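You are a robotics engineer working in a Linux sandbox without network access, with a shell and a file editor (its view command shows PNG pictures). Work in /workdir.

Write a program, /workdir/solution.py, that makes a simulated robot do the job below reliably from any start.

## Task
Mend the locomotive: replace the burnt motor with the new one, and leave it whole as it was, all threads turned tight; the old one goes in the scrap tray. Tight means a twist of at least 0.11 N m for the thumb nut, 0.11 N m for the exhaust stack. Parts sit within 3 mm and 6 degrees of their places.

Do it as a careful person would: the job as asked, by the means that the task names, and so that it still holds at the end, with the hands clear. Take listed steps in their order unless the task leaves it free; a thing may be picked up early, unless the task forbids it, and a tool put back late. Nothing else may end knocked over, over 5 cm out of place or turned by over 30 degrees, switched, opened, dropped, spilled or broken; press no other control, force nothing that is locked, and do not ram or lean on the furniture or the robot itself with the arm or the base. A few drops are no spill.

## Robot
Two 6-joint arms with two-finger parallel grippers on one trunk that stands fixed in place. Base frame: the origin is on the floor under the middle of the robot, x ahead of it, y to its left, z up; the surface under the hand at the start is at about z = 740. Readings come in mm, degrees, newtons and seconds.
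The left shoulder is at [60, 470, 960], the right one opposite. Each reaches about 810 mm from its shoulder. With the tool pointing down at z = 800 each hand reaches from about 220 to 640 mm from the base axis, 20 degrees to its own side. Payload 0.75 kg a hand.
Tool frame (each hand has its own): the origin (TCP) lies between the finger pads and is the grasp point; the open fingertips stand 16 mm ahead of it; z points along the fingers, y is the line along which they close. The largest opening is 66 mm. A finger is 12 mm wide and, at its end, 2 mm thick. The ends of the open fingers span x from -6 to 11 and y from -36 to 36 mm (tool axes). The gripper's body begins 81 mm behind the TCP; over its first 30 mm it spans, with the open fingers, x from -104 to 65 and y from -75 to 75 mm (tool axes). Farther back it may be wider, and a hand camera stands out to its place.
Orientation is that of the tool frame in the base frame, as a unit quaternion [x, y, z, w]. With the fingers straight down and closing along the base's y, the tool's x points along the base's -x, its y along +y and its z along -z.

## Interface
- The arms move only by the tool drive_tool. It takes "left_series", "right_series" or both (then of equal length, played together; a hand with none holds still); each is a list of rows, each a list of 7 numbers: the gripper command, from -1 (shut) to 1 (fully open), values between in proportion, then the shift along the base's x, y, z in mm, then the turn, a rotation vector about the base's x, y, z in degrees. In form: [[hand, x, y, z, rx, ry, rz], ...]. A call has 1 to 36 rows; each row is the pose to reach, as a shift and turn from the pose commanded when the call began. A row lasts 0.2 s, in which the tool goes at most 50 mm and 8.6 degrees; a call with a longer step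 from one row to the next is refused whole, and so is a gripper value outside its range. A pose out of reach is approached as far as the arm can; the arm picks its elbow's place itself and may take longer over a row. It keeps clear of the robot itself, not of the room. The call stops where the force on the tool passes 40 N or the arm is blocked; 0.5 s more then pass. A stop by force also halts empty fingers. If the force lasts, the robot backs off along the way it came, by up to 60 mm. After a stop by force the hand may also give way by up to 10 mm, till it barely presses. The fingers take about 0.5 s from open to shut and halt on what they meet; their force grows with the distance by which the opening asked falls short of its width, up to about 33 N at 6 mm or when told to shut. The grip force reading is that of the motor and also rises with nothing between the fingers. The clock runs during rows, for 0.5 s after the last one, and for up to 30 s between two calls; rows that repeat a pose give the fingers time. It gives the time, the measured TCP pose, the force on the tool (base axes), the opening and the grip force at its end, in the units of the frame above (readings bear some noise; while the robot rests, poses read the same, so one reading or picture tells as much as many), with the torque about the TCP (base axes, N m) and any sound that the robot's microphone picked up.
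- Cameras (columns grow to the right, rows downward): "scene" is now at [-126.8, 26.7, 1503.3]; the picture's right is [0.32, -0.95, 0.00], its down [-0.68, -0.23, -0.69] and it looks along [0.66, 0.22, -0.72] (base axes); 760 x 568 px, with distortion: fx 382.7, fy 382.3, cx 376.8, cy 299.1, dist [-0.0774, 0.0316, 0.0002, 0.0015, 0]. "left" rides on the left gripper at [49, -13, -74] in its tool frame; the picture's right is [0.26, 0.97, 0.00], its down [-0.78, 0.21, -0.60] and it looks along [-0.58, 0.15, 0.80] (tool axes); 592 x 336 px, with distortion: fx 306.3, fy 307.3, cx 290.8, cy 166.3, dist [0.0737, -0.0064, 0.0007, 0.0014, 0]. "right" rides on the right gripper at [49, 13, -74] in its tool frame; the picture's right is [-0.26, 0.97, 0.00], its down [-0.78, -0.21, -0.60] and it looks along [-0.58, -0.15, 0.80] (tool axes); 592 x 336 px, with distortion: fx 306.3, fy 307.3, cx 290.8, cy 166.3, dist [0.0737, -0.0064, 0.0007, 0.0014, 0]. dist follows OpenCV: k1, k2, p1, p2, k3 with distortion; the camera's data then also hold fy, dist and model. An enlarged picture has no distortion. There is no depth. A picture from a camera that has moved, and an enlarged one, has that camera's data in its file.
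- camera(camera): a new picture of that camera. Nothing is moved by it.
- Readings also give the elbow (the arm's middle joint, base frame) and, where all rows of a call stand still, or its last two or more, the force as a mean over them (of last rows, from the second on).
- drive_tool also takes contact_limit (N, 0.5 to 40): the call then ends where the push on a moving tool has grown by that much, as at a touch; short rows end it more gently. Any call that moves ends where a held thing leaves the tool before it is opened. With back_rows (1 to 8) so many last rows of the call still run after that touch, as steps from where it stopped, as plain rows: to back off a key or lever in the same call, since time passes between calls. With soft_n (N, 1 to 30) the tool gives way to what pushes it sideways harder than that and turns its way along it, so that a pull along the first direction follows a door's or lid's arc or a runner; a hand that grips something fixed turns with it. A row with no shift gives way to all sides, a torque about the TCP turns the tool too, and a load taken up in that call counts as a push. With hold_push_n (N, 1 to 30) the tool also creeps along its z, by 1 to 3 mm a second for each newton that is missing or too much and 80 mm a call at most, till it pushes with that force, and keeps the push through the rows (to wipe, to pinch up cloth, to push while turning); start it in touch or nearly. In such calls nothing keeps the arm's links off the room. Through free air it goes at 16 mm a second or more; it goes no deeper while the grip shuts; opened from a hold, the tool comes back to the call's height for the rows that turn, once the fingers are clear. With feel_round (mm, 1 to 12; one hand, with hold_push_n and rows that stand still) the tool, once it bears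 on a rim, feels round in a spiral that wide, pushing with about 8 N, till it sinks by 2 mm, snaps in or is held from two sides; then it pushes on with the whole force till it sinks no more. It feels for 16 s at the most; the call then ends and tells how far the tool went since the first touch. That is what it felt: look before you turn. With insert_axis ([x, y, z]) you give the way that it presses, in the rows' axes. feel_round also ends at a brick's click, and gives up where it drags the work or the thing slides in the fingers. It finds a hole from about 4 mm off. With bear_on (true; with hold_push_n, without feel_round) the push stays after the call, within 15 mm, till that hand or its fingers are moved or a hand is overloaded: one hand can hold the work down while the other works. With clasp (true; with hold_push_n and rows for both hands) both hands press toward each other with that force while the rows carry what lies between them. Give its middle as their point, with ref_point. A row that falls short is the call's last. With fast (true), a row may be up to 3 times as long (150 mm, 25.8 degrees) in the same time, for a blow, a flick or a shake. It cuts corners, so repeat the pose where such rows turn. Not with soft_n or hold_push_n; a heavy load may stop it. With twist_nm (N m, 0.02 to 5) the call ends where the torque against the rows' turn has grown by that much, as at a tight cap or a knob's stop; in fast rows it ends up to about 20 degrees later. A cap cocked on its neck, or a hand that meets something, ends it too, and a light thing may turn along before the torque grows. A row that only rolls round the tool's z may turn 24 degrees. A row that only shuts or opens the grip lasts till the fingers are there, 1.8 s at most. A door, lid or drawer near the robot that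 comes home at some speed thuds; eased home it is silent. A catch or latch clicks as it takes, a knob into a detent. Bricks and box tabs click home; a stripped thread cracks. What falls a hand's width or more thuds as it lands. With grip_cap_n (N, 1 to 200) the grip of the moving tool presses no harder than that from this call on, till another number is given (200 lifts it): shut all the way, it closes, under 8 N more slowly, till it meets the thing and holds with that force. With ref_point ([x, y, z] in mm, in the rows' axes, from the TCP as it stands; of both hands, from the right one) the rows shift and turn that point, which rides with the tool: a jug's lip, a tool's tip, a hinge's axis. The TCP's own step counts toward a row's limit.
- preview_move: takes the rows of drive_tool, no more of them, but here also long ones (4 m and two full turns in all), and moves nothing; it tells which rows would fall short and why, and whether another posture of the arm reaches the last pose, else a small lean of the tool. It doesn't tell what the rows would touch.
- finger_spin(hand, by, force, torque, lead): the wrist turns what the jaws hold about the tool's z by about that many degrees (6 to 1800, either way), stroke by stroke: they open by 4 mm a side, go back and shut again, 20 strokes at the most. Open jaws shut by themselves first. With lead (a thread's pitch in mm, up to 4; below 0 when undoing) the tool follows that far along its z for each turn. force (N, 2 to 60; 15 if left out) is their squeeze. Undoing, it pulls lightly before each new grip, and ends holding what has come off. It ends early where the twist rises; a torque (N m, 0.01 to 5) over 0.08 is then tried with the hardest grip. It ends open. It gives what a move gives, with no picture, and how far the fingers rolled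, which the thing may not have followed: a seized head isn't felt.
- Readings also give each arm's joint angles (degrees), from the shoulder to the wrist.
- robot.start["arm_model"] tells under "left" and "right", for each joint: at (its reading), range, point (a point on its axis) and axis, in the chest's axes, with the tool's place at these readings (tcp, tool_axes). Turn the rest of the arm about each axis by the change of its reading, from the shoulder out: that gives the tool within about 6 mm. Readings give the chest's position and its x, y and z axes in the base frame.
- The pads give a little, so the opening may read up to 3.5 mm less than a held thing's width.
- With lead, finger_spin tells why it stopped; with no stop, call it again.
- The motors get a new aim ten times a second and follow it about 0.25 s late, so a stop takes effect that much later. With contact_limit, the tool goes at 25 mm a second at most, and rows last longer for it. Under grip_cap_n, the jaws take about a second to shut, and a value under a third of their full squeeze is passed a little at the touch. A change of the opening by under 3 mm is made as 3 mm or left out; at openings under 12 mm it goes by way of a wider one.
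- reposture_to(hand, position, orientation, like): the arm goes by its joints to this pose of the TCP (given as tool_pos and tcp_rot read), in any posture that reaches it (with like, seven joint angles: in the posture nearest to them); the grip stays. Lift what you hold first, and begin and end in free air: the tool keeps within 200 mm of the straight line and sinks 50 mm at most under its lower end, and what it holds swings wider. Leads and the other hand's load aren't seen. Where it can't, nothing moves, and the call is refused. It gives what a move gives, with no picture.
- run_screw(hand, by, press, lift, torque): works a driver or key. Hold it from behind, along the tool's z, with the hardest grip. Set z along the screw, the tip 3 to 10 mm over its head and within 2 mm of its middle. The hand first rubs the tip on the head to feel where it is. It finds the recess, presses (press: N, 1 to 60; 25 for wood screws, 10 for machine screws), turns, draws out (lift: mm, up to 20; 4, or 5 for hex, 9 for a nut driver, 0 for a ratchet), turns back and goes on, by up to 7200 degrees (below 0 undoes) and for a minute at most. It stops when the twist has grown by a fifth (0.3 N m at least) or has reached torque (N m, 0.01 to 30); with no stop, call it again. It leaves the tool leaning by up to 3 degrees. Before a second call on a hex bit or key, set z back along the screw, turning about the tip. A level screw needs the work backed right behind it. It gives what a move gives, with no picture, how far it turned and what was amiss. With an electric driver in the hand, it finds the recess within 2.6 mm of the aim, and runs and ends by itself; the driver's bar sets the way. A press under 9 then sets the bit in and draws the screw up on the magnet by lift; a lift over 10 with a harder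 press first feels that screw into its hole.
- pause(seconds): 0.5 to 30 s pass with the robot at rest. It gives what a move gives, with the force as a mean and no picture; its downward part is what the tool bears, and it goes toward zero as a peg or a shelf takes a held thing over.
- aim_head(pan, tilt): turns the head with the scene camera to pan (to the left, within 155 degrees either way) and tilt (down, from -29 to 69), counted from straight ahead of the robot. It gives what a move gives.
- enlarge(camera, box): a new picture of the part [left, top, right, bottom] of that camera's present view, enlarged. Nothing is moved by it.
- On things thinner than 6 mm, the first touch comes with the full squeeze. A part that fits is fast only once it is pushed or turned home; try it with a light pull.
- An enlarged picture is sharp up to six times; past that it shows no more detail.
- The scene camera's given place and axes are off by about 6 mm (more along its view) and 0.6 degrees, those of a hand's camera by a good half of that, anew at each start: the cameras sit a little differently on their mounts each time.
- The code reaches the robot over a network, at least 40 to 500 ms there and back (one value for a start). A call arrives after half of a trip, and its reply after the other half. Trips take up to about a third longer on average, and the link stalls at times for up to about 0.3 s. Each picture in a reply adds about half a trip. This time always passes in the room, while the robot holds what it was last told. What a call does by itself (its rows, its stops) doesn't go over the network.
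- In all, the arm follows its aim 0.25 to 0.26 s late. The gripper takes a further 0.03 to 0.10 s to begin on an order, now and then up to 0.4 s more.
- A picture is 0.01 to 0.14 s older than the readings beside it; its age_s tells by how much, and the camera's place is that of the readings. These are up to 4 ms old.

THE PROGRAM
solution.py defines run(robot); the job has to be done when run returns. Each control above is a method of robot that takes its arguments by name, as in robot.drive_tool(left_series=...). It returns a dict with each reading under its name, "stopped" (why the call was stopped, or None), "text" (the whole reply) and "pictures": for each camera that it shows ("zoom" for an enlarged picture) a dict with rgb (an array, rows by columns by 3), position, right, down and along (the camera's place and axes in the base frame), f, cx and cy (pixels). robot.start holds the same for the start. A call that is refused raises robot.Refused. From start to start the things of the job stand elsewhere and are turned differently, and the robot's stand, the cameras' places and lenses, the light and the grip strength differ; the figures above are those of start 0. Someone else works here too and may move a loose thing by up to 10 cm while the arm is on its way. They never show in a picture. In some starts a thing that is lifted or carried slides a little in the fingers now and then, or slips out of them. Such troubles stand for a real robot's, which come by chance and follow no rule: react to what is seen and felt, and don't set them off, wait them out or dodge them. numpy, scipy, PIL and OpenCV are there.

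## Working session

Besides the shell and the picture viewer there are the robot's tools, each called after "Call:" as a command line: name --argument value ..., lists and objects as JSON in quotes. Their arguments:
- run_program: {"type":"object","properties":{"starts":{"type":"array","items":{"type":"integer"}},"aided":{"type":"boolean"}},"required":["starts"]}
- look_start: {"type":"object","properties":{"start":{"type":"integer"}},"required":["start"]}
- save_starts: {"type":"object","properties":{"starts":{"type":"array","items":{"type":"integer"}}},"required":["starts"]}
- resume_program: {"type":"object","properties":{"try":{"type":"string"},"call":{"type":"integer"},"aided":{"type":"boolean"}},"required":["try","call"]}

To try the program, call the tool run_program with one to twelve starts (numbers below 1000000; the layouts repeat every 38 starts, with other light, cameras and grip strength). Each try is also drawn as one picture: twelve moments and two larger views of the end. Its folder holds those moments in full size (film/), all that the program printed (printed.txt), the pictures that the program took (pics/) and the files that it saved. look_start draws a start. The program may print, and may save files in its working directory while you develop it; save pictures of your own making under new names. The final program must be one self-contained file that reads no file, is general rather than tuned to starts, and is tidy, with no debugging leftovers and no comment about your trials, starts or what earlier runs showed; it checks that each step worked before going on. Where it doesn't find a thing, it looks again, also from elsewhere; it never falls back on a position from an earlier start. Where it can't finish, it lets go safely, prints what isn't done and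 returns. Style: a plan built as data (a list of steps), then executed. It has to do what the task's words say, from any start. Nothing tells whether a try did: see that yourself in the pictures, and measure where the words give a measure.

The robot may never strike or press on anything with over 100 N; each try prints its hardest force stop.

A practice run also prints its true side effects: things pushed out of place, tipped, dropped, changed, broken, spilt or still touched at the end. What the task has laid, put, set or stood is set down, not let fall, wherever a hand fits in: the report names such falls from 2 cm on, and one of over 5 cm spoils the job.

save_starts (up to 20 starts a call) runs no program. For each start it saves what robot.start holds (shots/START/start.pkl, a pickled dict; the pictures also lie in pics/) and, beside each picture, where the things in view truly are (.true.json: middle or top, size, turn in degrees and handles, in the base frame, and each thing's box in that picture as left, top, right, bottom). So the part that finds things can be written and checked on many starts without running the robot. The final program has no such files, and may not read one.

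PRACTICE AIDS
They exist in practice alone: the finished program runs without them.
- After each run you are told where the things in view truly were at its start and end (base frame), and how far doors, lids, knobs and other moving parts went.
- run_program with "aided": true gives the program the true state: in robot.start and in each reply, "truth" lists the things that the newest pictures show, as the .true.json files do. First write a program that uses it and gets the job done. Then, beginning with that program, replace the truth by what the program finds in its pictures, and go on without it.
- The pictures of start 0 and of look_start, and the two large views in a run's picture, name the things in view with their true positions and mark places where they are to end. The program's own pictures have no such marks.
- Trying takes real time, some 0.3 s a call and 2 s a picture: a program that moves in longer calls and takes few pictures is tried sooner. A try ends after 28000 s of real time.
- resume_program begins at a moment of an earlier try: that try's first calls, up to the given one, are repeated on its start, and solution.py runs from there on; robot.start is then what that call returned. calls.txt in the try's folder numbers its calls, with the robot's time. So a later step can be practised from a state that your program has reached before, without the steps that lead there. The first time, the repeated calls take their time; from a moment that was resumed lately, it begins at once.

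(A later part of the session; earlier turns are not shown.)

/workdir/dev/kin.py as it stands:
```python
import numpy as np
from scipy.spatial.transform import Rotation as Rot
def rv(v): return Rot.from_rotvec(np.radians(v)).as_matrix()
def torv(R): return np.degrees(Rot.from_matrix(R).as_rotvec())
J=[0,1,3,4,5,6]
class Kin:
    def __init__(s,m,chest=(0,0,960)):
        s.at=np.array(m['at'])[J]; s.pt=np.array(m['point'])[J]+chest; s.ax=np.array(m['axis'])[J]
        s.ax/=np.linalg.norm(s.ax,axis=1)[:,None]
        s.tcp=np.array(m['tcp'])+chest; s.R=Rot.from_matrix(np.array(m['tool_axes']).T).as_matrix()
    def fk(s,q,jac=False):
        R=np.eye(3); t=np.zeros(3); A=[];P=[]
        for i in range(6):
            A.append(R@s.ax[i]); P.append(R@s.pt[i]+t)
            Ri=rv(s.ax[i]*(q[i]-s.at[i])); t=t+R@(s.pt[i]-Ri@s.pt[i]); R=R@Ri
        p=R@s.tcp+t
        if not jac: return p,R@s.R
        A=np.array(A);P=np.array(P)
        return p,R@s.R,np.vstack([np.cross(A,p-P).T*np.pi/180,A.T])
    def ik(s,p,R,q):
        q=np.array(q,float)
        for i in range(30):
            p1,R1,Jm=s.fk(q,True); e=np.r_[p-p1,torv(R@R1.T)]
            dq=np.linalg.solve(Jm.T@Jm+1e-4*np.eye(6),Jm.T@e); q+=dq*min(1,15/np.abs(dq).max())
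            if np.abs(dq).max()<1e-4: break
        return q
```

Call:
run_program --starts '[9,5]' --aided true

```text
start 9: the program ran to its end; ended at 116 s after 84 calls; force stops 0; side effects: none; picture: runs/006_start9/film.png
truly, at the start (base frame, mm): new motor middle [363.0, 222.0, 774.0], turned -100.0 degrees; engine bonnet middle [385.0, -23.0, 825.0], turned -90.0 degrees; locomotive cab middle [385.0, 73.0, 846.0], turned -90.0 degrees; exhaust stack middle [385.0, -81.0, 872.0], turned -90.0 degrees; scrap tray top [435.0, -285.0, 756.0], turned 90.0 degrees; scrap tray middle [435.0, -285.0, 763.0], turned -90.0 degrees; locomotive chassis middle [385.0, 5.0, 814.0], turned -90.0 degrees; locomotive project board middle [350.0, 5.0, 760.0], turned -90.0 degrees; locomotive leaflet middle [651.0, -29.0, 873.0], turned -92.0 degrees
truly, at the end (base frame, mm): new motor middle [363.0, 222.0, 774.0], turned -100.0 degrees; engine bonnet middle [385.0, -23.0, 825.0], turned -90.0 degrees; locomotive cab middle [385.0, 73.0, 846.0], turned -90.0 degrees; exhaust stack middle [385.0, -81.0, 872.0], turned -90.0 degrees; scrap tray top [435.0, -285.0, 756.0], turned 90.0 degrees; scrap tray middle [435.0, -285.0, 763.0], turned -90.0 degrees; locomotive chassis middle [385.0, 5.0, 814.0], turned -90.0 degrees; locomotive project board middle [350.0, 5.0, 760.0], turned -90.0 degrees; duster middle [480.0, 563.0, 757.0], its own corners [[500.0, 575.0, 741.0], [548.0, 633.0, 741.0], [475.0, 615.0, 743.0], [454.0, 460.0, 742.0]], 33% lying open
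0.32 -0.88 -0.3  -0.25  0.47] [-4.0, 6.1, 1.4] [0.01, 0.07, -0.02]
   after pause [-0.26 -0.34 -0.74 -0.25 -0.21  0.35]
left 2 [ 1  1 -1  1 -1  1] [51. 51. 32.  0. 97. 51.] lag [ 0.11  2.29 -6.15  0.14  2.79  0.12] [-2.8, 4.1, 0.0] [0.04, 0.01, -0.08]
left 2 [-1 -1  1 -1  1 -1] [51. 51. 32.  0. 97. 51.] lag [-0.4   0.65 -5.74 -0.16  2.74 -0.18] [6.2, -9.5, -1.3] [-0.07, -0.05, 0.08]
left 2 [ 1 -1  1  1  1 -1] [51. 51. 32.  0. 97. 51.] lag [ 0.1   0.02 -4.63  0.16  2.23 -0.58] [11.9, -13.8, 0.8] [-0.06, -0.12, 0.05]
left 2 [-1  1 -1 -1 -1  1] [51. 51. 32.  0. 97. 51.] lag [-0.53  1.48 -4.92  0.07  1.72  0.17] [-11.0, 14.3, -3.2] [-0.1, 0.0, -0.1]
   after pause [-0.54  1.57 -5.08  0.08  1.96  0.04]
right 0 [ 1  1 -1  1 -1  1] [56. 33. 63.  0. 84. 56.] lag [ 0.25 -0.7  -0.47  0.18 -0.52  0.58] [-5.3, -8.6, -1.1] [-0.07, 0.03, 0.13]
right 0 [-1 -1  1 -1  1 -1] [56. 33. 63.  0. 84. 56.] lag [-0.28 -2.13 -0.01 -0.26  0.05 -0.48] [5.5, 9.1, -0.4] [0.09, 0.0, -0.07]
right 0 [ 1 -1  1  1  1 -1] [56. 33. 63.  0. 84. 56.] lag [ 0.15 -2.06 -0.08  0.12  0.29 -0.78] [6.9, 10.0, -0.8] [0.03, -0.1, -0.1]
right 0 [-1  1 -1 -1 -1  1] [56. 33. 63.  0. 84. 56.] lag [-0.32 -0.4  -0.93 -0.22 -0.19  0.39] [-5.1, -7.0, -0.4] [-0.04, 0.09, 0.11]
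   after pause [-0.27 -0.44 -0.89 -0.19 -0.04  0.32]
right 1 [ 1  1 -1  1 -1  1] [ 61.  21. 106.   0.  53.  61.] lag [ 0.56 -0.47 -0.59 -0.16 -0.33  0.54] [-2.1, -6.6, 1.1] [-0.04, 0.0, 0.09]
right 1 [-1 -1  1 -1  1 -1] [ 61.  21. 106.   0.  53.  61.] lag [-0.36 -1.66 -0.14 -0.19  0.42 -0.24] [3.1, 6.7, -2.4] [0.1, 0.02, -0.16]
right 1 [ 1 -1  1  1  1 -1] [ 61.  21. 106.   0.  53.  61.] lag [ 0.21 -1.75  0.02  0.41  0.2  -0.5 ] [3.8, 6.6, -3.2] [0.03, -0.06, -0.06]
right 1 [-1  1 -1 -1 -1  1] [ 61.  21. 106.   0.  53.  61.] lag [-0.4  -0.5  -0.86 -0.36 -0.24  0.28] [-3.1, -5.8, 1.3] [-0.07, 0.06, 0.04]
   after pause [-0.39 -0.53 -0.76 -0.31 -0.15  0.26]
right 2 [ 1  1 -1  1 -1  1] [51. 51. 32.  0. 97. 51.] lag [ 0.29  1.01 -3.91 -0.01  1.1   0.29] [-9.7, -12.1, -2.3] [-0.06, -0.04, 0.09]
right 2 [-1 -1  1 -1  1 -1] [51. 51. 32.  0. 97. 51.] lag [-0.57  0.58 -3.98 -0.04  1.61 -0.69] [-8.3, -9.0, -2.9] [0.09, 0.01, -0.07]
right 2 [ 1 -1  1  1  1 -1] [51. 51. 32.  0. 97. 51.] lag [ 0.12 -0.66 -3.16 -0.    1.46 -0.68] [7.7, 8.9, -0.7] [0.01, -0.05, -0.08]
right 2 [-1  1 -1 -1 -1  1] [51. 51. 32.  0. 97. 51.] lag [-0.43  1.16 -4.32 -0.18  1.38  0.24] [-11.1, -12.3, -3.0] [0.04, 0.08, 0.12]
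   after pause [-0.35  0.94 -4.33 -0.15  1.93  0.21]

start 5: the program ran to its end; ended at 117 s after 84 calls; force stops 0; side effects: none; picture: runs/006_start5/film.png
truly, at the start (base frame, mm): new motor middle [355.0, 214.0, 774.0], turned -90.0 degrees; engine bonnet middle [385.0, -73.0, 825.0], turned -90.0 degrees; locomotive cab middle [385.0, 23.0, 846.0], turned -90.0 degrees; exhaust stack middle [385.0, -131.0, 872.0], turned -90.0 degrees; scrap tray top [435.0, -335.0, 756.0], turned 90.0 degrees; locomotive chassis middle [385.0, -45.0, 814.0], turned -90.0 degrees; locomotive project board middle [350.0, -45.0, 760.0], turned -90.0 degrees; scrap tray middle [435.0, -335.0, 763.0], turned -90.0 degrees; locomotive leaflet middle [662.0, -25.0, 873.0], turned -91.0 degrees
truly, at the end (base frame, mm): new motor middle [355.0, 214.0, 774.0], turned -90.0 degrees; engine bonnet middle [385.0, -73.0, 825.0], turned -90.0 degrees; locomotive cab middle [385.0, 23.0, 846.0], turned -90.0 degrees; exhaust stack middle [385.0, -131.0, 872.0], turned -90.0 degrees; scrap tray top [435.0, -335.0, 756.0], turned 90.0 degrees; scrap tray middle [435.0, -335.0, 763.0], turned -90.0 degrees; locomotive chassis middle [385.0, -45.0, 814.0], turned -90.0 degrees; locomotive project board middle [350.0, -45.0, 760.0], turned -90.0 degrees; duster middle [480.0, 513.0, 757.0], its own corners [[500.0, 525.0, 741.0], [548.0, 583.0, 741.0], [475.0, 565.0, 743.0], [454.0, 410.0, 742.0]], 33% lying open
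.38 -0.89  0.01 -0.16 -0.04] [-2.6, 5.9, 1.0] [-0.02, 0.06, -0.07]
   after pause [-0.38 -0.44 -0.75  0.14 -0.19 -0.01]
left 2 [ 1  1 -1  1 -1  1] [51. 51. 32.  0. 97. 51.] lag [ 0.26  1.34 -4.69 -0.08  1.65  0.25] [-10.9, 13.1, -2.5] [-0.01, -0.06, -0.09]
left 2 [-1 -1  1 -1  1 -1] [51. 51. 32.  0. 97. 51.] lag [-0.45  0.02 -4.6   0.08  2.29 -0.33] [10.4, -13.6, 0.2] [-0.05, -0.04, 0.11]
left 2 [ 1 -1  1  1  1 -1] [51. 51. 32.  0. 97. 51.] lag [ 0.08  0.26 -4.79  0.25  2.22 -0.59] [11.2, -13.7, 0.3] [0.13, -0.03, 0.11]
left 2 [-1  1 -1 -1 -1  1] [51. 51. 32.  0. 97. 51.] lag [-0.38  1.83 -5.67 -0.09  2.13  0.3 ] [-9.9, 11.9, -2.7] [0.01, 0.09, -0.08]
   after pause [-0.33  1.76 -5.51 -0.16  2.14  0.34]
right 0 [ 1  1 -1  1 -1  1] [53. 24. 77.  0. 79. 53.] lag [ 0.3  -0.35 -1.12  0.06  0.07  0.29] [-5.5, -6.3, -1.4] [-0.1, 0.0, 0.08]
right 0 [-1 -1  1 -1  1 -1] [53. 24. 77.  0. 79. 53.] lag [-0.26 -1.99  0.05 -0.21 -0.07 -0.56] [5.8, 7.9, -0.9] [0.1, 0.05, -0.1]
right 0 [ 1 -1  1  1  1 -1] [53. 24. 77.  0. 79. 53.] lag [ 0.33 -1.84 -0.12  0.08  0.15 -0.38] [5.9, 9.1, 0.0] [0.02, -0.07, -0.07]
right 0 [-1  1 -1 -1 -1  1] [53. 24. 77.  0. 79. 53.] lag [-0.24 -0.69 -0.61 -0.15 -0.4   0.48] [-5.1, -6.3, -0.8] [0.02, 0.05, 0.06]
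   after pause [-0.18 -0.75 -0.46 -0.22 -0.4   0.44]
right 1 [ 1  1 -1  1 -1  1] [ 61.  21. 106.   0.  53.  61.] lag [ 0.23 -0.42 -0.69  0.08 -0.18  0.29] [-2.2, -4.4, 0.6] [0.0, -0.08, 0.12]
right 1 [-1 -1  1 -1  1 -1] [ 61.  21. 106.   0.  53.  61.] lag [-0.22 -1.51 -0.31 -0.19  0.43 -0.11] [2.3, 6.3, -3.3] [0.05, 0.04, -0.1]
right 1 [ 1 -1  1  1  1 -1] [ 61.  21. 106.   0.  53.  61.] lag [ 0.23 -1.68 -0.04  0.09  0.19 -0.17] [2.9, 6.1, -2.5] [-0.03, -0.06, -0.07]
right 1 [-1  1 -1 -1 -1  1] [ 61.  21. 106.   0.  53.  61.] lag [-0.15 -0.38 -0.87 -0.5  -0.15  0.61] [-2.7, -5.2, 1.4] [-0.06, 0.1, 0.01]
   after pause [-0.16 -0.44 -0.77 -0.37 -0.14  0.52]
right 2 [ 1  1 -1  1 -1  1] [51. 51. 32.  0. 97. 51.] lag [ 0.06  0.89 -3.84  0.16  1.31  0.07] [-9.1, -12.4, -2.3] [-0.01, -0.09, 0.09]
right 2 [-1 -1  1 -1  1 -1] [51. 51. 32.  0. 97. 51.] lag [-0.31 -0.5  -3.58 -0.2   1.41 -0.21] [0.5, 1.5, -2.1] [0.11, 0.01, -0.09]
right 2 [ 1 -1  1  1  1 -1] [51. 51. 32.  0. 97. 51.] lag [ 0.23 -0.42 -3.77  0.    1.82 -0.46] [11.7, 13.4, 2.1] [-0.12, 0.0, -0.05]
right 2 [-1  1 -1 -1 -1  1] [51. 51. 32.  0. 97. 51.] lag [-0.22  0.86 -3.81 -0.16  1.33  0.34] [-10.3, -11.5, -2.9] [0.08, 0.02, 0.09]
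   after pause [-0.17  0.72 -3.49 -0.23  1.25  0.27]
```

```bash
cd /workdir; grep -v -e '^left_' -e '^right_' runs/006_start9/printed.txt;  grep -e lag -e pause runs/006_start5/printed.txt
```

```text
 t 1.4 pos [ 299.4 -298.  1014.5] err [-0.6  2.  -5.5] [-0.8   0.92  0.  ] F [3.6, 5.1, 1.1] M [0.0, 0.09, -0.14] gap 66.0 0.0 q [35.8, -10.6, 0.0, 110.4, -0.1, 81.3, 35.7] None
time: 1.4
ri
 t 3.1 pos [ 299.7  298.1 1014.6] err [-0.3 -1.9 -5.4] [ 0.69  0.8  -0.11] F [4.7, -4.8, 2.6] M [0.03, 0.06, 0.07] gap 66.0 0.1 q [35.7, -10.7, 0.0, 110.5, -0.1, 81.2, 35.5] None
time: 3.1

left 0 [ 1  1 -1  1 -1  1] [56. 31. 66.  0. 83. 55.] lag [ 0.28 -0.48 -1.    0.25  0.11  0.36] [-4.7, 8.7, -2.0] [0.1, -0.01, -0.1]
left 0 [-1 -1  1 -1  1 -1] [56. 31. 66.  0. 83. 55.] lag [-0.28 -1.79 -0.32 -0.01  0.3  -0.05] [6.2, -10.8, -0.4] [-0.07, 0.03, 0.1]
left 0 [ 1 -1  1  1  1 -1] [56. 31. 66.  0. 83. 55.] lag [ 0.24 -2.15  0.15  0.12 -0.   -0.47] [7.2, -10.4, 0.5] [-0.06, -0.11, 0.09]
left 0 [-1  1 -1 -1 -1  1] [56. 31. 66.  0. 83. 55.] lag [-0.42 -0.52 -0.81 -0.07 -0.39  0.39] [-6.9, 9.0, -1.0] [0.03, 0.12, -0.08]
   after pause [-0.37 -0.59 -0.67 -0.04 -0.3   0.33]
left 1 [ 1  1 -1  1 -1  1] [ 61.  21. 106.   0.  53.  61.] lag [ 0.23 -0.34 -1.09  0.02 -0.01  0.21] [-2.0, 5.6, 0.5] [0.11, 0.0, -0.15]
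left 1 [-1 -1  1 -1  1 -1] [ 61.  21. 106.   0.  53.  61.] lag [-0.3  -1.55 -0.17 -0.17  0.08 -0.19] [2.0, -6.4, -2.8] [-0.09, -0.02, 0.13]
left 1 [ 1 -1  1  1  1 -1] [ 61.  21. 106.   0.  53.  61.] lag [ 0.34 -1.73  0.33 -0.03 -0.19  0.02] [4.4, -6.9, -3.5] [-0.06, -0.07, 0.04]
left 1 [-1  1 -1 -1 -1  1] [ 61.  21. 106.   0.  53.  61.] lag [-0.29 -0.32 -0.88 -0.3  -0.25  0.47] [-4.0, 6.1, 1.4] [0.01, 0.07, -0.02]
   after pause [-0.26 -0.34 -0.74 -0.25 -0.21  0.35]
left 2 [ 1  1 -1  1 -1  1] [51. 51. 32.  0. 97. 51.] lag [ 0.11  2.29 -6.15  0.14  2.79  0.12] [-2.8, 4.1, 0.0] [0.04, 0.01, -0.08]
left 2 [-1 -1  1 -1  1 -1] [51. 51. 32.  0. 97. 51.] lag [-0.4   0.65 -5.74 -0.16  2.74 -0.18] [6.2, -9.5, -1.3] [-0.07, -0.05, 0.08]
left 2 [ 1 -1  1  1  1 -1] [51. 51. 32.  0. 97. 51.] lag [ 0.1   0.02 -4.63  0.16  2.23 -0.58] [11.9, -13.8, 0.8] [-0.06, -0.12, 0.05]
left 2 [-1  1 -1 -1 -1  1] [51. 51. 32.  0. 97. 51.] lag [-0.53  1.48 -4.92  0.07  1.72  0.17] [-11.0, 14.3, -3.2] [-0.1, 0.0, -0.1]
   after pause [-0.54  1.57 -5.08  0.08  1.96  0.04]
right 0 [ 1  1 -1  1 -1  1] [56. 33. 63.  0. 84. 56.] lag [ 0.25 -0.7  -0.47  0.18 -0.52  0.58] [-5.3, -8.6, -1.1] [-0.07, 0.03, 0.13]
right 0 [-1 -1  1 -1  1 -1] [56. 33. 63.  0. 84. 56.] lag [-0.28 -2.13 -0.01 -0.26  0.05 -0.48] [5.5, 9.1, -0.4] [0.09, 0.0, -0.07]
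right 0 [ 1 -1  1  1  1 -1] [56. 33. 63.  0. 84. 56.] lag [ 0.15 -2.06 -0.08  0.12  0.29 -0.78] [6.9, 10.0, -0.8] [0.03, -0.1, -0.1]
right 0 [-1  1 -1 -1 -1  1] [56. 33. 63.  0. 84. 56.] lag [-0.32 -0.4  -0.93 -0.22 -0.19  0.39] [-5.1, -7.0, -0.4] [-0.04, 0.09, 0.11]
   after pause [-0.27 -0.44 -0.89 -0.19 -0.04  0.32]
right 1 [ 1  1 -1  1 -1  1] [ 61.  21. 106.   0.  53.  61.] lag [ 0.56 -0.47 -0.59 -0.16 -0.33  0.54] [-2.1, -6.6, 1.1] [-0.04, 0.0, 0.09]
right 1 [-1 -1  1 -1  1 -1] [ 61.  21. 106.   0.  53.  61.] lag [-0.36 -1.66 -0.14 -0.19  0.42 -0.24] [3.1, 6.7, -2.4] [0.1, 0.02, -0.16]
right 1 [ 1 -1  1  1  1 -1] [ 61.  21. 106.   0.  53.  61.] lag [ 0.21 -1.75  0.02  0.41  0.2  -0.5 ] [3.8, 6.6, -3.2] [0.03, -0.06, -0.06]
right 1 [-1  1 -1 -1 -1  1] [ 61.  21. 106.   0.  53.  61.] lag [-0.4  -0.5  -0.86 -0.36 -0.24  0.28] [-3.1, -5.8, 1.3] [-0.07, 0.06, 0.04]
   after pause [-0.39 -0.53 -0.76 -0.31 -0.15  0.26]
right 2 [ 1  1 -1  1 -1  1] [51. 51. 32.  0. 97. 51.] lag [ 0.29  1.01 -3.91 -0.01  1.1   0.29] [-9.7, -12.1, -2.3] [-0.06, -0.04, 0.09]
right 2 [-1 -1  1 -1  1 -1] [51. 51. 32.  0. 97. 51.] lag [-0.57  0.58 -3.98 -0.04  1.61 -0.69] [-8.3, -9.0, -2.9] [0.09, 0.01, -0.07]
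right 2 [ 1 -1  1  1  1 -1] [51. 51. 32.  0. 97. 51.] lag [ 0.12 -0.66 -3.16 -0.    1.46 -0.68] [7.7, 8.9, -0.7] [0.01, -0.05, -0.08]
right 2 [-1  1 -1 -1 -1  1] [51. 51. 32.  0. 97. 51.] lag [-0.43  1.16 -4.32 -0.18  1.38  0.24] [-11.1, -12.3, -3.0] [0.04, 0.08, 0.12]
   after pause [-0.35  0.94 -4.33 -0.15  1.93  0.21]
left 0 [ 1  1 -1  1 -1  1] [58. 42. 46.  0. 91. 58.] lag [ 0.28 -0.46 -1.21  0.14  0.13  0.51] [-4.6, 7.5, -0.6] [0.09, -0.03, -0.12]
left 0 [-1 -1  1 -1  1 -1] [58. 42. 46.  0. 91. 58.] lag [-0.35 -2.31  0.15 -0.03 -0.   -0.46] [7.7, -15.1, 1.2] [-0.09, 0.11, 0.09]
left 0 [ 1 -1  1  1  1 -1] [58. 42. 46.  0. 91. 58.] lag [ 0.21 -2.2  -0.1   0.23  0.15 -0.36] [8.2, -12.6, 0.6] [-0.05, -0.02, 0.05]
left 0 [-1  1 -1 -1 -1  1] [58. 42. 46.  0. 91. 58.] lag [-0.27 -0.88 -0.49 -0.06 -0.28  0.41] [-8.1, 11.7, -4.2] [-0.1, 0.01, -0.1]
   after pause [-0.23 -0.78 -0.59 -0.08 -0.02  0.34]
left 1 [ 1  1 -1  1 -1  1] [ 61.  21. 106.   0.  53.  61.] lag [ 0.08 -0.36 -0.81  0.41 -0.36 -0.05] [-3.6, 6.8, 1.3] [0.08, -0.02, -0.14]
left 1 [-1 -1  1 -1  1 -1] [ 61.  21. 106.   0.  53.  61.] lag [-0.14 -1.57 -0.06 -0.44  0.13 -0.1 ] [2.3, -7.5, -2.8] [-0.1, -0.01, 0.14]
left 1 [ 1 -1  1  1  1 -1] [ 61.  21. 106.   0.  53.  61.] lag [ 0.15 -1.67  0.15  0.15 -0.12 -0.62] [4.1, -5.7, -1.7] [-0.1, -0.05, 0.07]
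left 1 [-1  1 -1 -1 -1  1] [ 61.  21. 106.   0.  53.  61.] lag [-0.37 -0.38 -0.89  0.01 -0.16 -0.04] [-2.6, 5.9, 1.0] [-0.02, 0.06, -0.07]
   after pause [-0.38 -0.44 -0.75  0.14 -0.19 -0.01]
left 2 [ 1  1 -1  1 -1  1] [51. 51. 32.  0. 97. 51.] lag [ 0.26  1.34 -4.69 -0.08  1.65  0.25] [-10.9, 13.1, -2.5] [-0.01, -0.06, -0.09]
left 2 [-1 -1  1 -1  1 -1] [51. 51. 32.  0. 97. 51.] lag [-0.45  0.02 -4.6   0.08  2.29 -0.33] [10.4, -13.6, 0.2] [-0.05, -0.04, 0.11]
left 2 [ 1 -1  1  1  1 -1] [51. 51. 32.  0. 97. 51.] lag [ 0.08  0.26 -4.79  0.25  2.22 -0.59] [11.2, -13.7, 0.3] [0.13, -0.03, 0.11]
left 2 [-1  1 -1 -1 -1  1] [51. 51. 32.  0. 97. 51.] lag [-0.38  1.83 -5.67 -0.09  2.13  0.3 ] [-9.9, 11.9, -2.7] [0.01, 0.09, -0.08]
   after pause [-0.33  1.76 -5.51 -0.16  2.14  0.34]
right 0 [ 1  1 -1  1 -1  1] [53. 24. 77.  0. 79. 53.] lag [ 0.3  -0.35 -1.12  0.06  0.07  0.29] [-5.5, -6.3, -1.4] [-0.1, 0.0, 0.08]
right 0 [-1 -1  1 -1  1 -1] [53. 24. 77.  0. 79. 53.] lag [-0.26 -1.99  0.05 -0.21 -0.07 -0.56] [5.8, 7.9, -0.9] [0.1, 0.05, -0.1]
right 0 [ 1 -1  1  1  1 -1] [53. 24. 77.  0. 79. 53.] lag [ 0.33 -1.84 -0.12  0.08  0.15 -0.38] [5.9, 9.1, 0.0] [0.02, -0.07, -0.07]
right 0 [-1  1 -1 -1 -1  1] [53. 24. 77.  0. 79. 53.] lag [-0.24 -0.69 -0.61 -0.15 -0.4   0.48] [-5.1, -6.3, -0.8] [0.02, 0.05, 0.06]
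   after pause [-0.18 -0.75 -0.46 -0.22 -0.4   0.44]
right 1 [ 1  1 -1  1 -1  1] [ 61.  21. 106.   0.  53.  61.] lag [ 0.23 -0.42 -0.69  0.08 -0.18  0.29] [-2.2, -4.4, 0.6] [0.0, -0.08, 0.12]
right 1 [-1 -1  1 -1  1 -1] [ 61.  21. 106.   0.  53.  61.] lag [-0.22 -1.51 -0.31 -0.19  0.43 -0.11] [2.3, 6.3, -3.3] [0.05, 0.04, -0.1]
right 1 [ 1 -1  1  1  1 -1] [ 61.  21. 106.   0.  53.  61.] lag [ 0.23 -1.68 -0.04  0.09  0.19 -0.17] [2.9, 6.1, -2.5] [-0.03, -0.06, -0.07]
right 1 [-1  1 -1 -1 -1  1] [ 61.  21. 106.   0.  53.  61.] lag [-0.15 -0.38 -0.87 -0.5  -0.15  0.61] [-2.7, -5.2, 1.4] [-0.06, 0.1, 0.01]
   after pause [-0.16 -0.44 -0.77 -0.37 -0.14  0.52]
right 2 [ 1  1 -1  1 -1  1] [51. 51. 32.  0. 97. 51.] lag [ 0.06  0.89 -3.84  0.16  1.31  0.07] [-9.1, -12.4, -2.3] [-0.01, -0.09, 0.09]
right 2 [-1 -1  1 -1  1 -1] [51. 51. 32.  0. 97. 51.] lag [-0.31 -0.5  -3.58 -0.2   1.41 -0.21] [0.5, 1.5, -2.1] [0.11, 0.01, -0.09]
right 2 [ 1 -1  1  1  1 -1] [51. 51. 32.  0. 97. 51.] lag [ 0.23 -0.42 -3.77  0.    1.82 -0.46] [11.7, 13.4, 2.1] [-0.12, 0.0, -0.05]
right 2 [-1  1 -1 -1 -1  1] [51. 51. 32.  0. 97. 51.] lag [-0.22  0.86 -3.81 -0.16  1.33  0.34] [-10.3, -11.5, -2.9] [0.08, 0.02, 0.09]
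   after pause [-0.17  0.72 -3.49 -0.23  1.25  0.27]
```

```bash
cd /workdir; ls; ls dev; wc -l dev/*.py; cat solution.py
```

```text
dev
pics
runs
shots
solution.py
start0
__pycache__
ba.py
crop.py
dbg.py
fing_ba.py
kin.py
lib0.py
loco_ba.py
model.py
mont.py
par.pkl
vis.py
   47 dev/ba.py
   16 dev/crop.py
   28 dev/dbg.py
   40 dev/fing_ba.py
   26 dev/kin.py
   38 dev/lib0.py
   29 dev/loco_ba.py
   48 dev/model.py
   13 dev/mont.py
  307 dev/vis.py
  592 total
import sys,os; sys.path.insert(0,'/workdir/dev')
from lib0 import *
from kin import Kin,J
np.set_printoptions(precision=2,suppress=True,linewidth=200)
def run(robot):
    b=Bot(robot)
    T=truth(robot.start); C=np.array(T['locomotive chassis']['centre'])*[1,1,0]
    for h,s in (('right',-1),('left',1)):
        p=[300.,300.*s,1020.]
        r=b.call('reposture_to',hand=h,position=p,orientation=[0,1,0,0]); b.cmd[h]=(np.array(p),down()); b.show(h); print(r['text'][:300])
    for h,s in (('left',1),('right',-1)):
        k=Kin(robot.start['arm_model'][h],np.array(robot.start['chest position']))
        for n,p in enumerate([[C[0]-40,C[1]+s*50,950],[C[0]-130,s*120,840],[420,s*30,940]]):
            b.to(h,[*b.cmd[h][0][:2],980],down()); b.to(h,[*p[:2],980],down()); b.to(h,p,down())
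            q0=k.ik(*b.cmd[h],np.array(b.last[h+'_joint angles'])[J])
            for pat in ([1,1,-1,1,-1,1],[1,-1,1,1,1,-1]):
                for sg in (1,-1):
                    dq=sg*np.array(pat)*np.array([1.2,2,2,1.2,1.2,1.5])
                    b.to(h,*k.fk(q0-dq)); b.to(h,*k.fk(q0),step=6)
                    qm=k.ik(*b.pose(h),q0); print(h,n,sg*np.array(pat),q0.round(0),'lag',q0-qm,b.last[h+'_contact_force'],b.last[h+'_moment'])
                    if n==0: b.call('camera',camera=h)
            b.call('pause',seconds=3); qm=k.ik(*b.pose(h),q0); print('   after pause',q0-qm)
        b.to(h,[300,300*s,1020],down())
    b.save()
```

```bash
cd /workdir/dev; cat vis.py
```

```text
import math
import cv2
import numpy as np
from scipy.spatial import ConvexHull
from scipy.spatial.transform import Rotation


# ---------------------------------------------------------------- poses

def rot(vector):
    """Rotation matrix of a rotation vector in degrees."""
    return cv2.Rodrigues(np.radians(np.asarray(vector, float)))[0]


def rotvec(matrix):
    return np.degrees(Rotation.from_matrix(matrix[:3, :3]).as_rotvec())


def pose(position=(0, 0, 0), rotation=None):
    T = np.eye(4)
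    T[:3, 3] = position
    if rotation is not None:
        T[:3, :3] = rotation
    return T


def inv(T):
    return pose(-T[:3, :3].T @ T[:3, 3], T[:3, :3].T)


def apply(T, points):
    return np.asarray(points, float) @ T[:3, :3].T + T[:3, 3]


def twist(x, pivot):
    """The motion that turns by x[3:] about the pivot and shifts by x[:3]."""
    R = rot(x[3:])
    return pose(pivot - R @ pivot + x[:3], R)


def offset(A, B):
    """Shift and turn that lead from pose A to pose B."""
    return np.r_[B[:3, 3] - A[:3, 3], rotvec(B[:3, :3] @ A[:3, :3].T)]


# ---------------------------------------------------------------- shapes

def box(x, y, z):
    return np.array([(a, b, c) for a in x for b in y for c in z], float)


def drum(radius, z, at=(0, 0), sides=28):
    angles = np.arange(sides) * 2 * math.pi / sides
    radius = radius * (1 + 3.3 / sides ** 2)
    return np.array([(at[0] + radius * math.cos(a), at[1] + radius * math.sin(a), h) for h in z for a in angles])


class Shape:
    """A rigid thing made of convex solids, each given as (corners, colour). A solid without a colour only hides."""

    def __init__(self, solids):
        self.solids, corners, edges, normals = [], [], [], []
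        count = 0
        for points, colour in solids:
            hull = ConvexHull(points)
            planes = hull.equations
            middle = points.mean(0)
            unique = planes[np.unique(planes.round(4) + 0.0, axis=0, return_index=True)[1]]
            self.solids.append((unique, middle, np.linalg.norm(points - middle, axis=1).max(), colour))
            for a, face in enumerate(hull.simplices):
                for k, b in enumerate(hull.neighbors[a]):
                    if colour is not None and a < b and planes[a, :3] @ planes[b, :3] < 0.99999:
                        edges.append(np.delete(face, k) + count)
                        normals.append((planes[a, :3], planes[b, :3]))
            corners.append(points)
            count += len(points)
        self.corners = np.vstack(corners)
        self.edges = np.array(edges, int).reshape(-1, 2)
        self.normals = np.array(normals).reshape(-1, 2, 3)
        self.sharp = (self.normals[:, 0] * self.normals[:, 1]).sum(1) < 0.85


def cast(bodies, eye, rays):
    """Distance, shaded colour (NaN where unknown) and body index of what each unit ray meets first."""
    depth = np.full(len(rays), np.inf)
    colours = np.full((len(rays), 3), np.nan)
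    owner = np.full(len(rays), -1)
    for index, (shape, T) in enumerate(bodies):
        origin, local = apply(inv(T), eye), rays @ T[:3, :3]
        for planes, middle, radius, colour in shape.solids:
            reach = middle - origin
            span = reach @ reach - radius ** 2
            near = np.flatnonzero(local @ reach > (math.sqrt(span) if span > 0 else -np.inf))
            if not len(near):
                continue
            slope = local[near] @ planes[:, :3].T
            slope[np.abs(slope) < 1e-9] = 1e-9
            t = -(planes[:, :3] @ origin + planes[:, 3]) / slope
            entries = np.where(slope < 0, t, -np.inf)
            entry = entries.max(1)
            hit = (entry < np.where(slope > 0, t, np.inf).min(1)) & (entry > 0) & (entry < depth[near])
            near = near[hit]
            depth[near], owner[near] = entry[hit], index
            if colour is None:
                colours[near] = np.nan
            else:
                upward = planes[entries[hit].argmax(1), :3] @ T[2, :3]
                colours[near] = np.outer(0.65 + 0.35 * upward, colour)
    return depth, colours, owner


# ---------------------------------------------------------------- pictures

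TONES = np.array([[1 / 3, 1 / 3, 1 / 3], [1.6, -1.6, 0], [0.8, 0.8, -1.6]], np.float32)


def tones(rgb):
    """Log brightness and two colour ratios: their steps at an edge do not depend on the light's strength or cast."""
    return np.log(np.asarray(rgb, np.float32) + 20) @ TONES.T


class View:
    """A picture with its lens and the camera's pose (x right, y down, z along the view)."""

    def __init__(self, picture):
        self.rgb = np.asarray(picture["rgb"])
        self.height, self.width = self.rgb.shape[:2]
        self.f = picture["f"]
        self.K = np.array([[self.f, 0, picture["cx"]], [0, picture.get("fy", self.f), picture["cy"]], [0, 0, 1.0]])
        self.dist = np.array(picture.get("dist", np.zeros(5)), float)
        axes = np.array([picture["right"], picture["down"], picture["along"]], float).T
        self.pose = pose(picture["position"], Rotation.from_matrix(axes).as_matrix())
        self.smooth = cv2.GaussianBlur(self.rgb.astype(np.float32), (0, 0), 0.6)
        self.tones = tones(self.smooth)

    def project(self, points):
        local = apply(inv(self.pose), points)
        xy = local[..., :2] / np.maximum(local[..., 2:], 1e-6)
        x, y = np.clip(xy[..., 0], -1.8, 1.8), np.clip(xy[..., 1], -1.8, 1.8)
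        k1, k2, p1, p2, k3 = self.dist
        r2 = x * x + y * y
        gain = 1 + r2 * (k1 + r2 * (k2 + r2 * k3))
        bent = np.stack([x * gain + 2 * p1 * x * y + p2 * (r2 + 2 * x * x),
                         y * gain + 2 * p2 * x * y + p1 * (r2 + 2 * y * y)], -1)
        return bent * self.K.diagonal()[:2] + self.K[:2, 2]

    def rays(self, pixels):
        xy = cv2.undistortPoints(np.asarray(pixels, float).reshape(-1, 1, 2), self.K, self.dist)[:, 0]
        rays = np.c_[xy, np.ones(len(xy))] @ self.pose[:3, :3].T
        return rays / np.linalg.norm(rays, axis=1, keepdims=True)

    def on_level(self, pixels, z):
        """Where the rays of these pixels meet the level plane at height z."""
        eye, rays = self.pose[:3, 3], self.rays(pixels)
        return eye + rays * ((z - eye[2]) / rays[:, 2:])

    def inside(self, pixels, margin=0):
        return ((pixels >= margin) & (pixels <= np.array([self.width, self.height]) - 1 - margin)).all(-1)


def sample(image, pixels):
    pixels = pixels.astype(np.float32)
    return cv2.remap(image, pixels[..., 0], pixels[..., 1], cv2.INTER_LINEAR, borderMode=cv2.BORDER_REPLICATE)


# ---------------------------------------------------------------- fitting shapes to pictures

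def outline(view, bodies, wanted, spacing=4.0):
    """Points on the visible edges of the wanted bodies, with their normals in the picture and the tone step to expect."""
    eye = view.pose[:3, 3]
    found = []
    for index in wanted:
        shape, T = bodies[index]
        ends = shape.corners[shape.edges]
        facing = np.einsum("ekc,ec->ek", shape.normals, apply(inv(T), eye) - ends[:, 0]) > 0
        shown = np.flatnonzero((facing[:, 0] != facing[:, 1]) | (facing.all(1) & shape.sharp))
        if not len(shown):
            continue
        ends = apply(T, ends[shown])
        along = ends[:, 1] - ends[:, 0]
        length = np.linalg.norm(along, axis=1)
        closest = ends[:, 0] + along * np.clip(((eye - ends[:, 0]) * along).sum(1) / length ** 2, 0, 1)[:, None]
        steps = np.r_[0, np.cumsum(length * view.f / np.linalg.norm(closest - eye, axis=1) / spacing)]
        marks = np.arange(0.5, steps[-1])
        edge = np.searchsorted(steps, marks) - 1
        share = (marks - steps[edge]) / np.diff(steps)[edge]
        found.append(np.c_[ends[edge, 0] + along[edge] * share[:, None], along[edge] / length[edge, None],
                           np.full(len(edge), index), shown[edge], share])
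    found = np.vstack(found) if found else np.zeros((0, 9))
    found = found[((found[:, :3] - eye) @ view.pose[:3, 2] > 15) & view.inside(view.project(found[:, :3]), 3)]
    if not len(found):
        return found[:, :3], found[:, :2], found[:, :3], found[:, 6:]
    points = found[:, :3]
    pixels = view.project(points)
    tangent = view.project(points + 0.2 * found[:, 3:6]) - pixels
    normal = tangent[:, ::-1] * (1, -1) / (np.linalg.norm(tangent, axis=1, keepdims=True) + 1e-9)
    distance = np.linalg.norm(points - eye, axis=1)
    depth, colours, _ = cast(bodies, eye, np.vstack([(points - eye) / distance[:, None],
                                                     view.rays(pixels - 1.5 * normal), view.rays(pixels + 1.5 * normal)]))
    depth, colours = depth.reshape(3, -1), colours.reshape(3, -1, 3)
    step = tones(colours[2]) - tones(colours[1])
    keep = (depth[0] > distance - 0.15) & (np.linalg.norm(np.nan_to_num(step), axis=1) > 0.15)
    return points[keep], normal[keep], step[keep], found[keep, 6:]


def search_edges(view, pixels, normal, step, reach):
    """For each point: how far along its normal the picture shows the expected step, and how well it does (0 to 1)."""
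    shifts = np.arange(-reach - 2, reach + 2.1, 0.5)
    line = pixels[:, None] + normal[:, None] * shifts[:, None]
    profile = sample(view.tones, line)
    change = profile[:, 4:] - profile[:, :-4]
    size = np.linalg.norm(step, axis=1, keepdims=True)
    agreement = np.einsum("nsc,nc->ns", change, step / size)
    quality = np.tanh(np.maximum(agreement, 0) / (0.08 + 0.25 * size)) * np.clip(agreement / (np.linalg.norm(change, axis=2) + 1e-6), 0, 1)
    peak = (agreement[:, 2:-2] >= agreement[:, 1:-3]) & (agreement[:, 2:-2] >= agreement[:, 3:-1])
    rating = quality[:, 2:-2] * peak * np.exp(-0.5 * (shifts[4:-4] / (0.8 * reach)) ** 2)
    best = rating.argmax(1) + 2
    rows = np.arange(len(best))[:, None]
    plain = sample(view.smooth, line)
    slope = (plain[:, 3:-1] - plain[:, 1:-3])[rows, best[:, None] + np.arange(-2, 3)]
    weight = np.maximum(np.einsum("nsc,nc->ns", slope, slope[:, 2]), 0)
    weight = (weight - 0.8 * weight.min(1, keepdims=True)) + 1e-6
    fine = weight @ np.arange(-1, 1.1, 0.5) / weight.sum(1)
    return shifts[best + 2] + 1.2 * fine, quality[rows[:, 0], best] * (rating.max(1) > 0.1)


def jacobian(view, points, normal, pivot):
    base = view.project(points)
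    return np.stack([((view.project(apply(twist(0.02 * unit, pivot), points)) - base) * normal).sum(1) / 0.02
                     for unit in np.eye(6)], 1)


def coarse_guesses(view, points, normal, step, reach, turns, count):
    """The best few shifts and turns of the outline in the picture, as displacements of its points."""
    blur = max(1.2, reach / 14)
    stride = max(1, round(blur * 0.8))
    soft = cv2.GaussianBlur(view.tones, (0, 0), blur)
    gy, gx = np.gradient(soft * 2.5 * blur, axis=(0, 1))
    pad = int(reach) + 2
    field = np.pad(np.concatenate([gx, gy], 2), ((pad, pad), (pad, pad), (0, 0)))
    grid = np.arange(-(int(reach) // stride), int(reach) // stride + 1) * stride
    pick = np.unique(np.linspace(0, len(points) - 1, 260).astype(int))
    size = np.linalg.norm(step[pick], axis=1)
    probe = (normal[pick, :, None] * (step[pick] / size[:, None])[:, None]).reshape(-1, 6).astype(np.float32)
    pixels = view.project(points)
    middle = pixels.mean(0)
    guesses = []
    for turn in turns:
        turned = middle + (pixels - middle) @ rot((0, 0, turn))[:2, :2].T
        at = np.clip(turned[pick].round().astype(int), 0, (view.width - 1, view.height - 1)) + pad
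        patches = field[at[:, 1, None, None] + grid[:, None], at[:, 0, None, None] + grid]
        response = np.einsum("nyxc,nc->nyx", patches, probe) / (0.08 + 0.4 * size[:, None, None])
        score = np.tanh(response).clip(-0.3).mean(0).astype(np.float32)
        for y, x in np.argwhere(score == cv2.dilate(score, np.ones((5, 5)))):
            guesses.append((score[y, x], turned + (grid[x], grid[y]) - pixels))
    guesses.sort(key=lambda guess: -guess[0])
    chosen = []
    for _, shift in guesses[:60]:
        if all(np.abs(shift - other).max() > 3 * blur for other in chosen):
            chosen.append(shift)
    return chosen[:count]


class Fit:
    """The motion that lays some bodies on their edges in a picture; `score` is the share of the outline that was found."""

    def __init__(self, x, pivot, score=0.0, count=0, info=None):
        self.x, self.motion, self.score, self.count = x, twist(x, pivot), score, count
        self.info = np.zeros((6, 6)) if info is None else info


def refine(view, bodies, moving, pivot, sigma, x, reaches):
    """Gauss-Newton on the edge distances, from the motion x, with a prior of the given spread around no motion."""
    prior = np.diag(1 / np.square(sigma))
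    for reach in reaches:
        motion = twist(x, pivot)
        moved = [(shape, motion @ T if i in moving else T) for i, (shape, T) in enumerate(bodies)]
        points, normal, step, _ = outline(view, moved, moving)
        if len(points) < 8:
            return Fit(x, pivot)
        for _ in range(2):
            pixels = view.project(points)
            gap, quality = search_edges(view, pixels, normal, step, reach)
            J = jacobian(view, points, normal, pivot + x[:3])
            dx = np.zeros(6)
            for scale in (reach, reach / 2, reach / 4, reach / 4):
                weight = quality / (1 + ((gap - J @ dx) / scale) ** 2) ** 2
                info = (J.T * weight) @ J / (1.0 + 0.4 * reach) ** 2
                dx = np.linalg.solve(info + prior, (J.T * weight) @ gap / (1.0 + 0.4 * reach) ** 2 - prior @ x)
            points = apply(twist(dx, pivot + x[:3]), points)
            x = np.r_[x[:3] + dx[:3], rotvec(rot(dx[3:]) @ rot(x[3:]))]
    support = quality * np.exp(-0.5 * ((gap - J @ dx) / 0.8) ** 2)
    return Fit(x, pivot, support.mean(), len(points), info)


def fit(view, bodies, moving, pivot, sigma, reach=0, turns=(0,), tries=3):
    """Move the given bodies together till they match the picture; with a reach (pixels), first search that far."""
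    sigma, pivot = np.asarray(sigma, float), np.asarray(pivot, float)
    starts = [np.zeros(6)]
    points, normal, step, _ = outline(view, bodies, moving)
    if reach and len(points) >= 8:
        J = np.vstack([jacobian(view, points, np.tile(axis, (len(points), 1)), pivot) for axis in np.eye(2)])
        starts = [np.linalg.solve(J.T @ J / len(points) + np.diag(4 / sigma ** 2), J.T @ shift.T.ravel() / len(points))
                  for shift in coarse_guesses(view, points, normal, step, reach, turns, tries)]
    fits = [refine(view, bodies, moving, pivot, sigma, x, (8, 4) if reach > 15 else (4,)) for x in starts]
    best = max(fits, key=lambda f: f.score * f.count ** 0.25 * math.exp(-0.004 * np.sum((f.x / sigma) ** 2)))
    return refine(view, bodies, moving, pivot, sigma, best.x, (3, 2))
```

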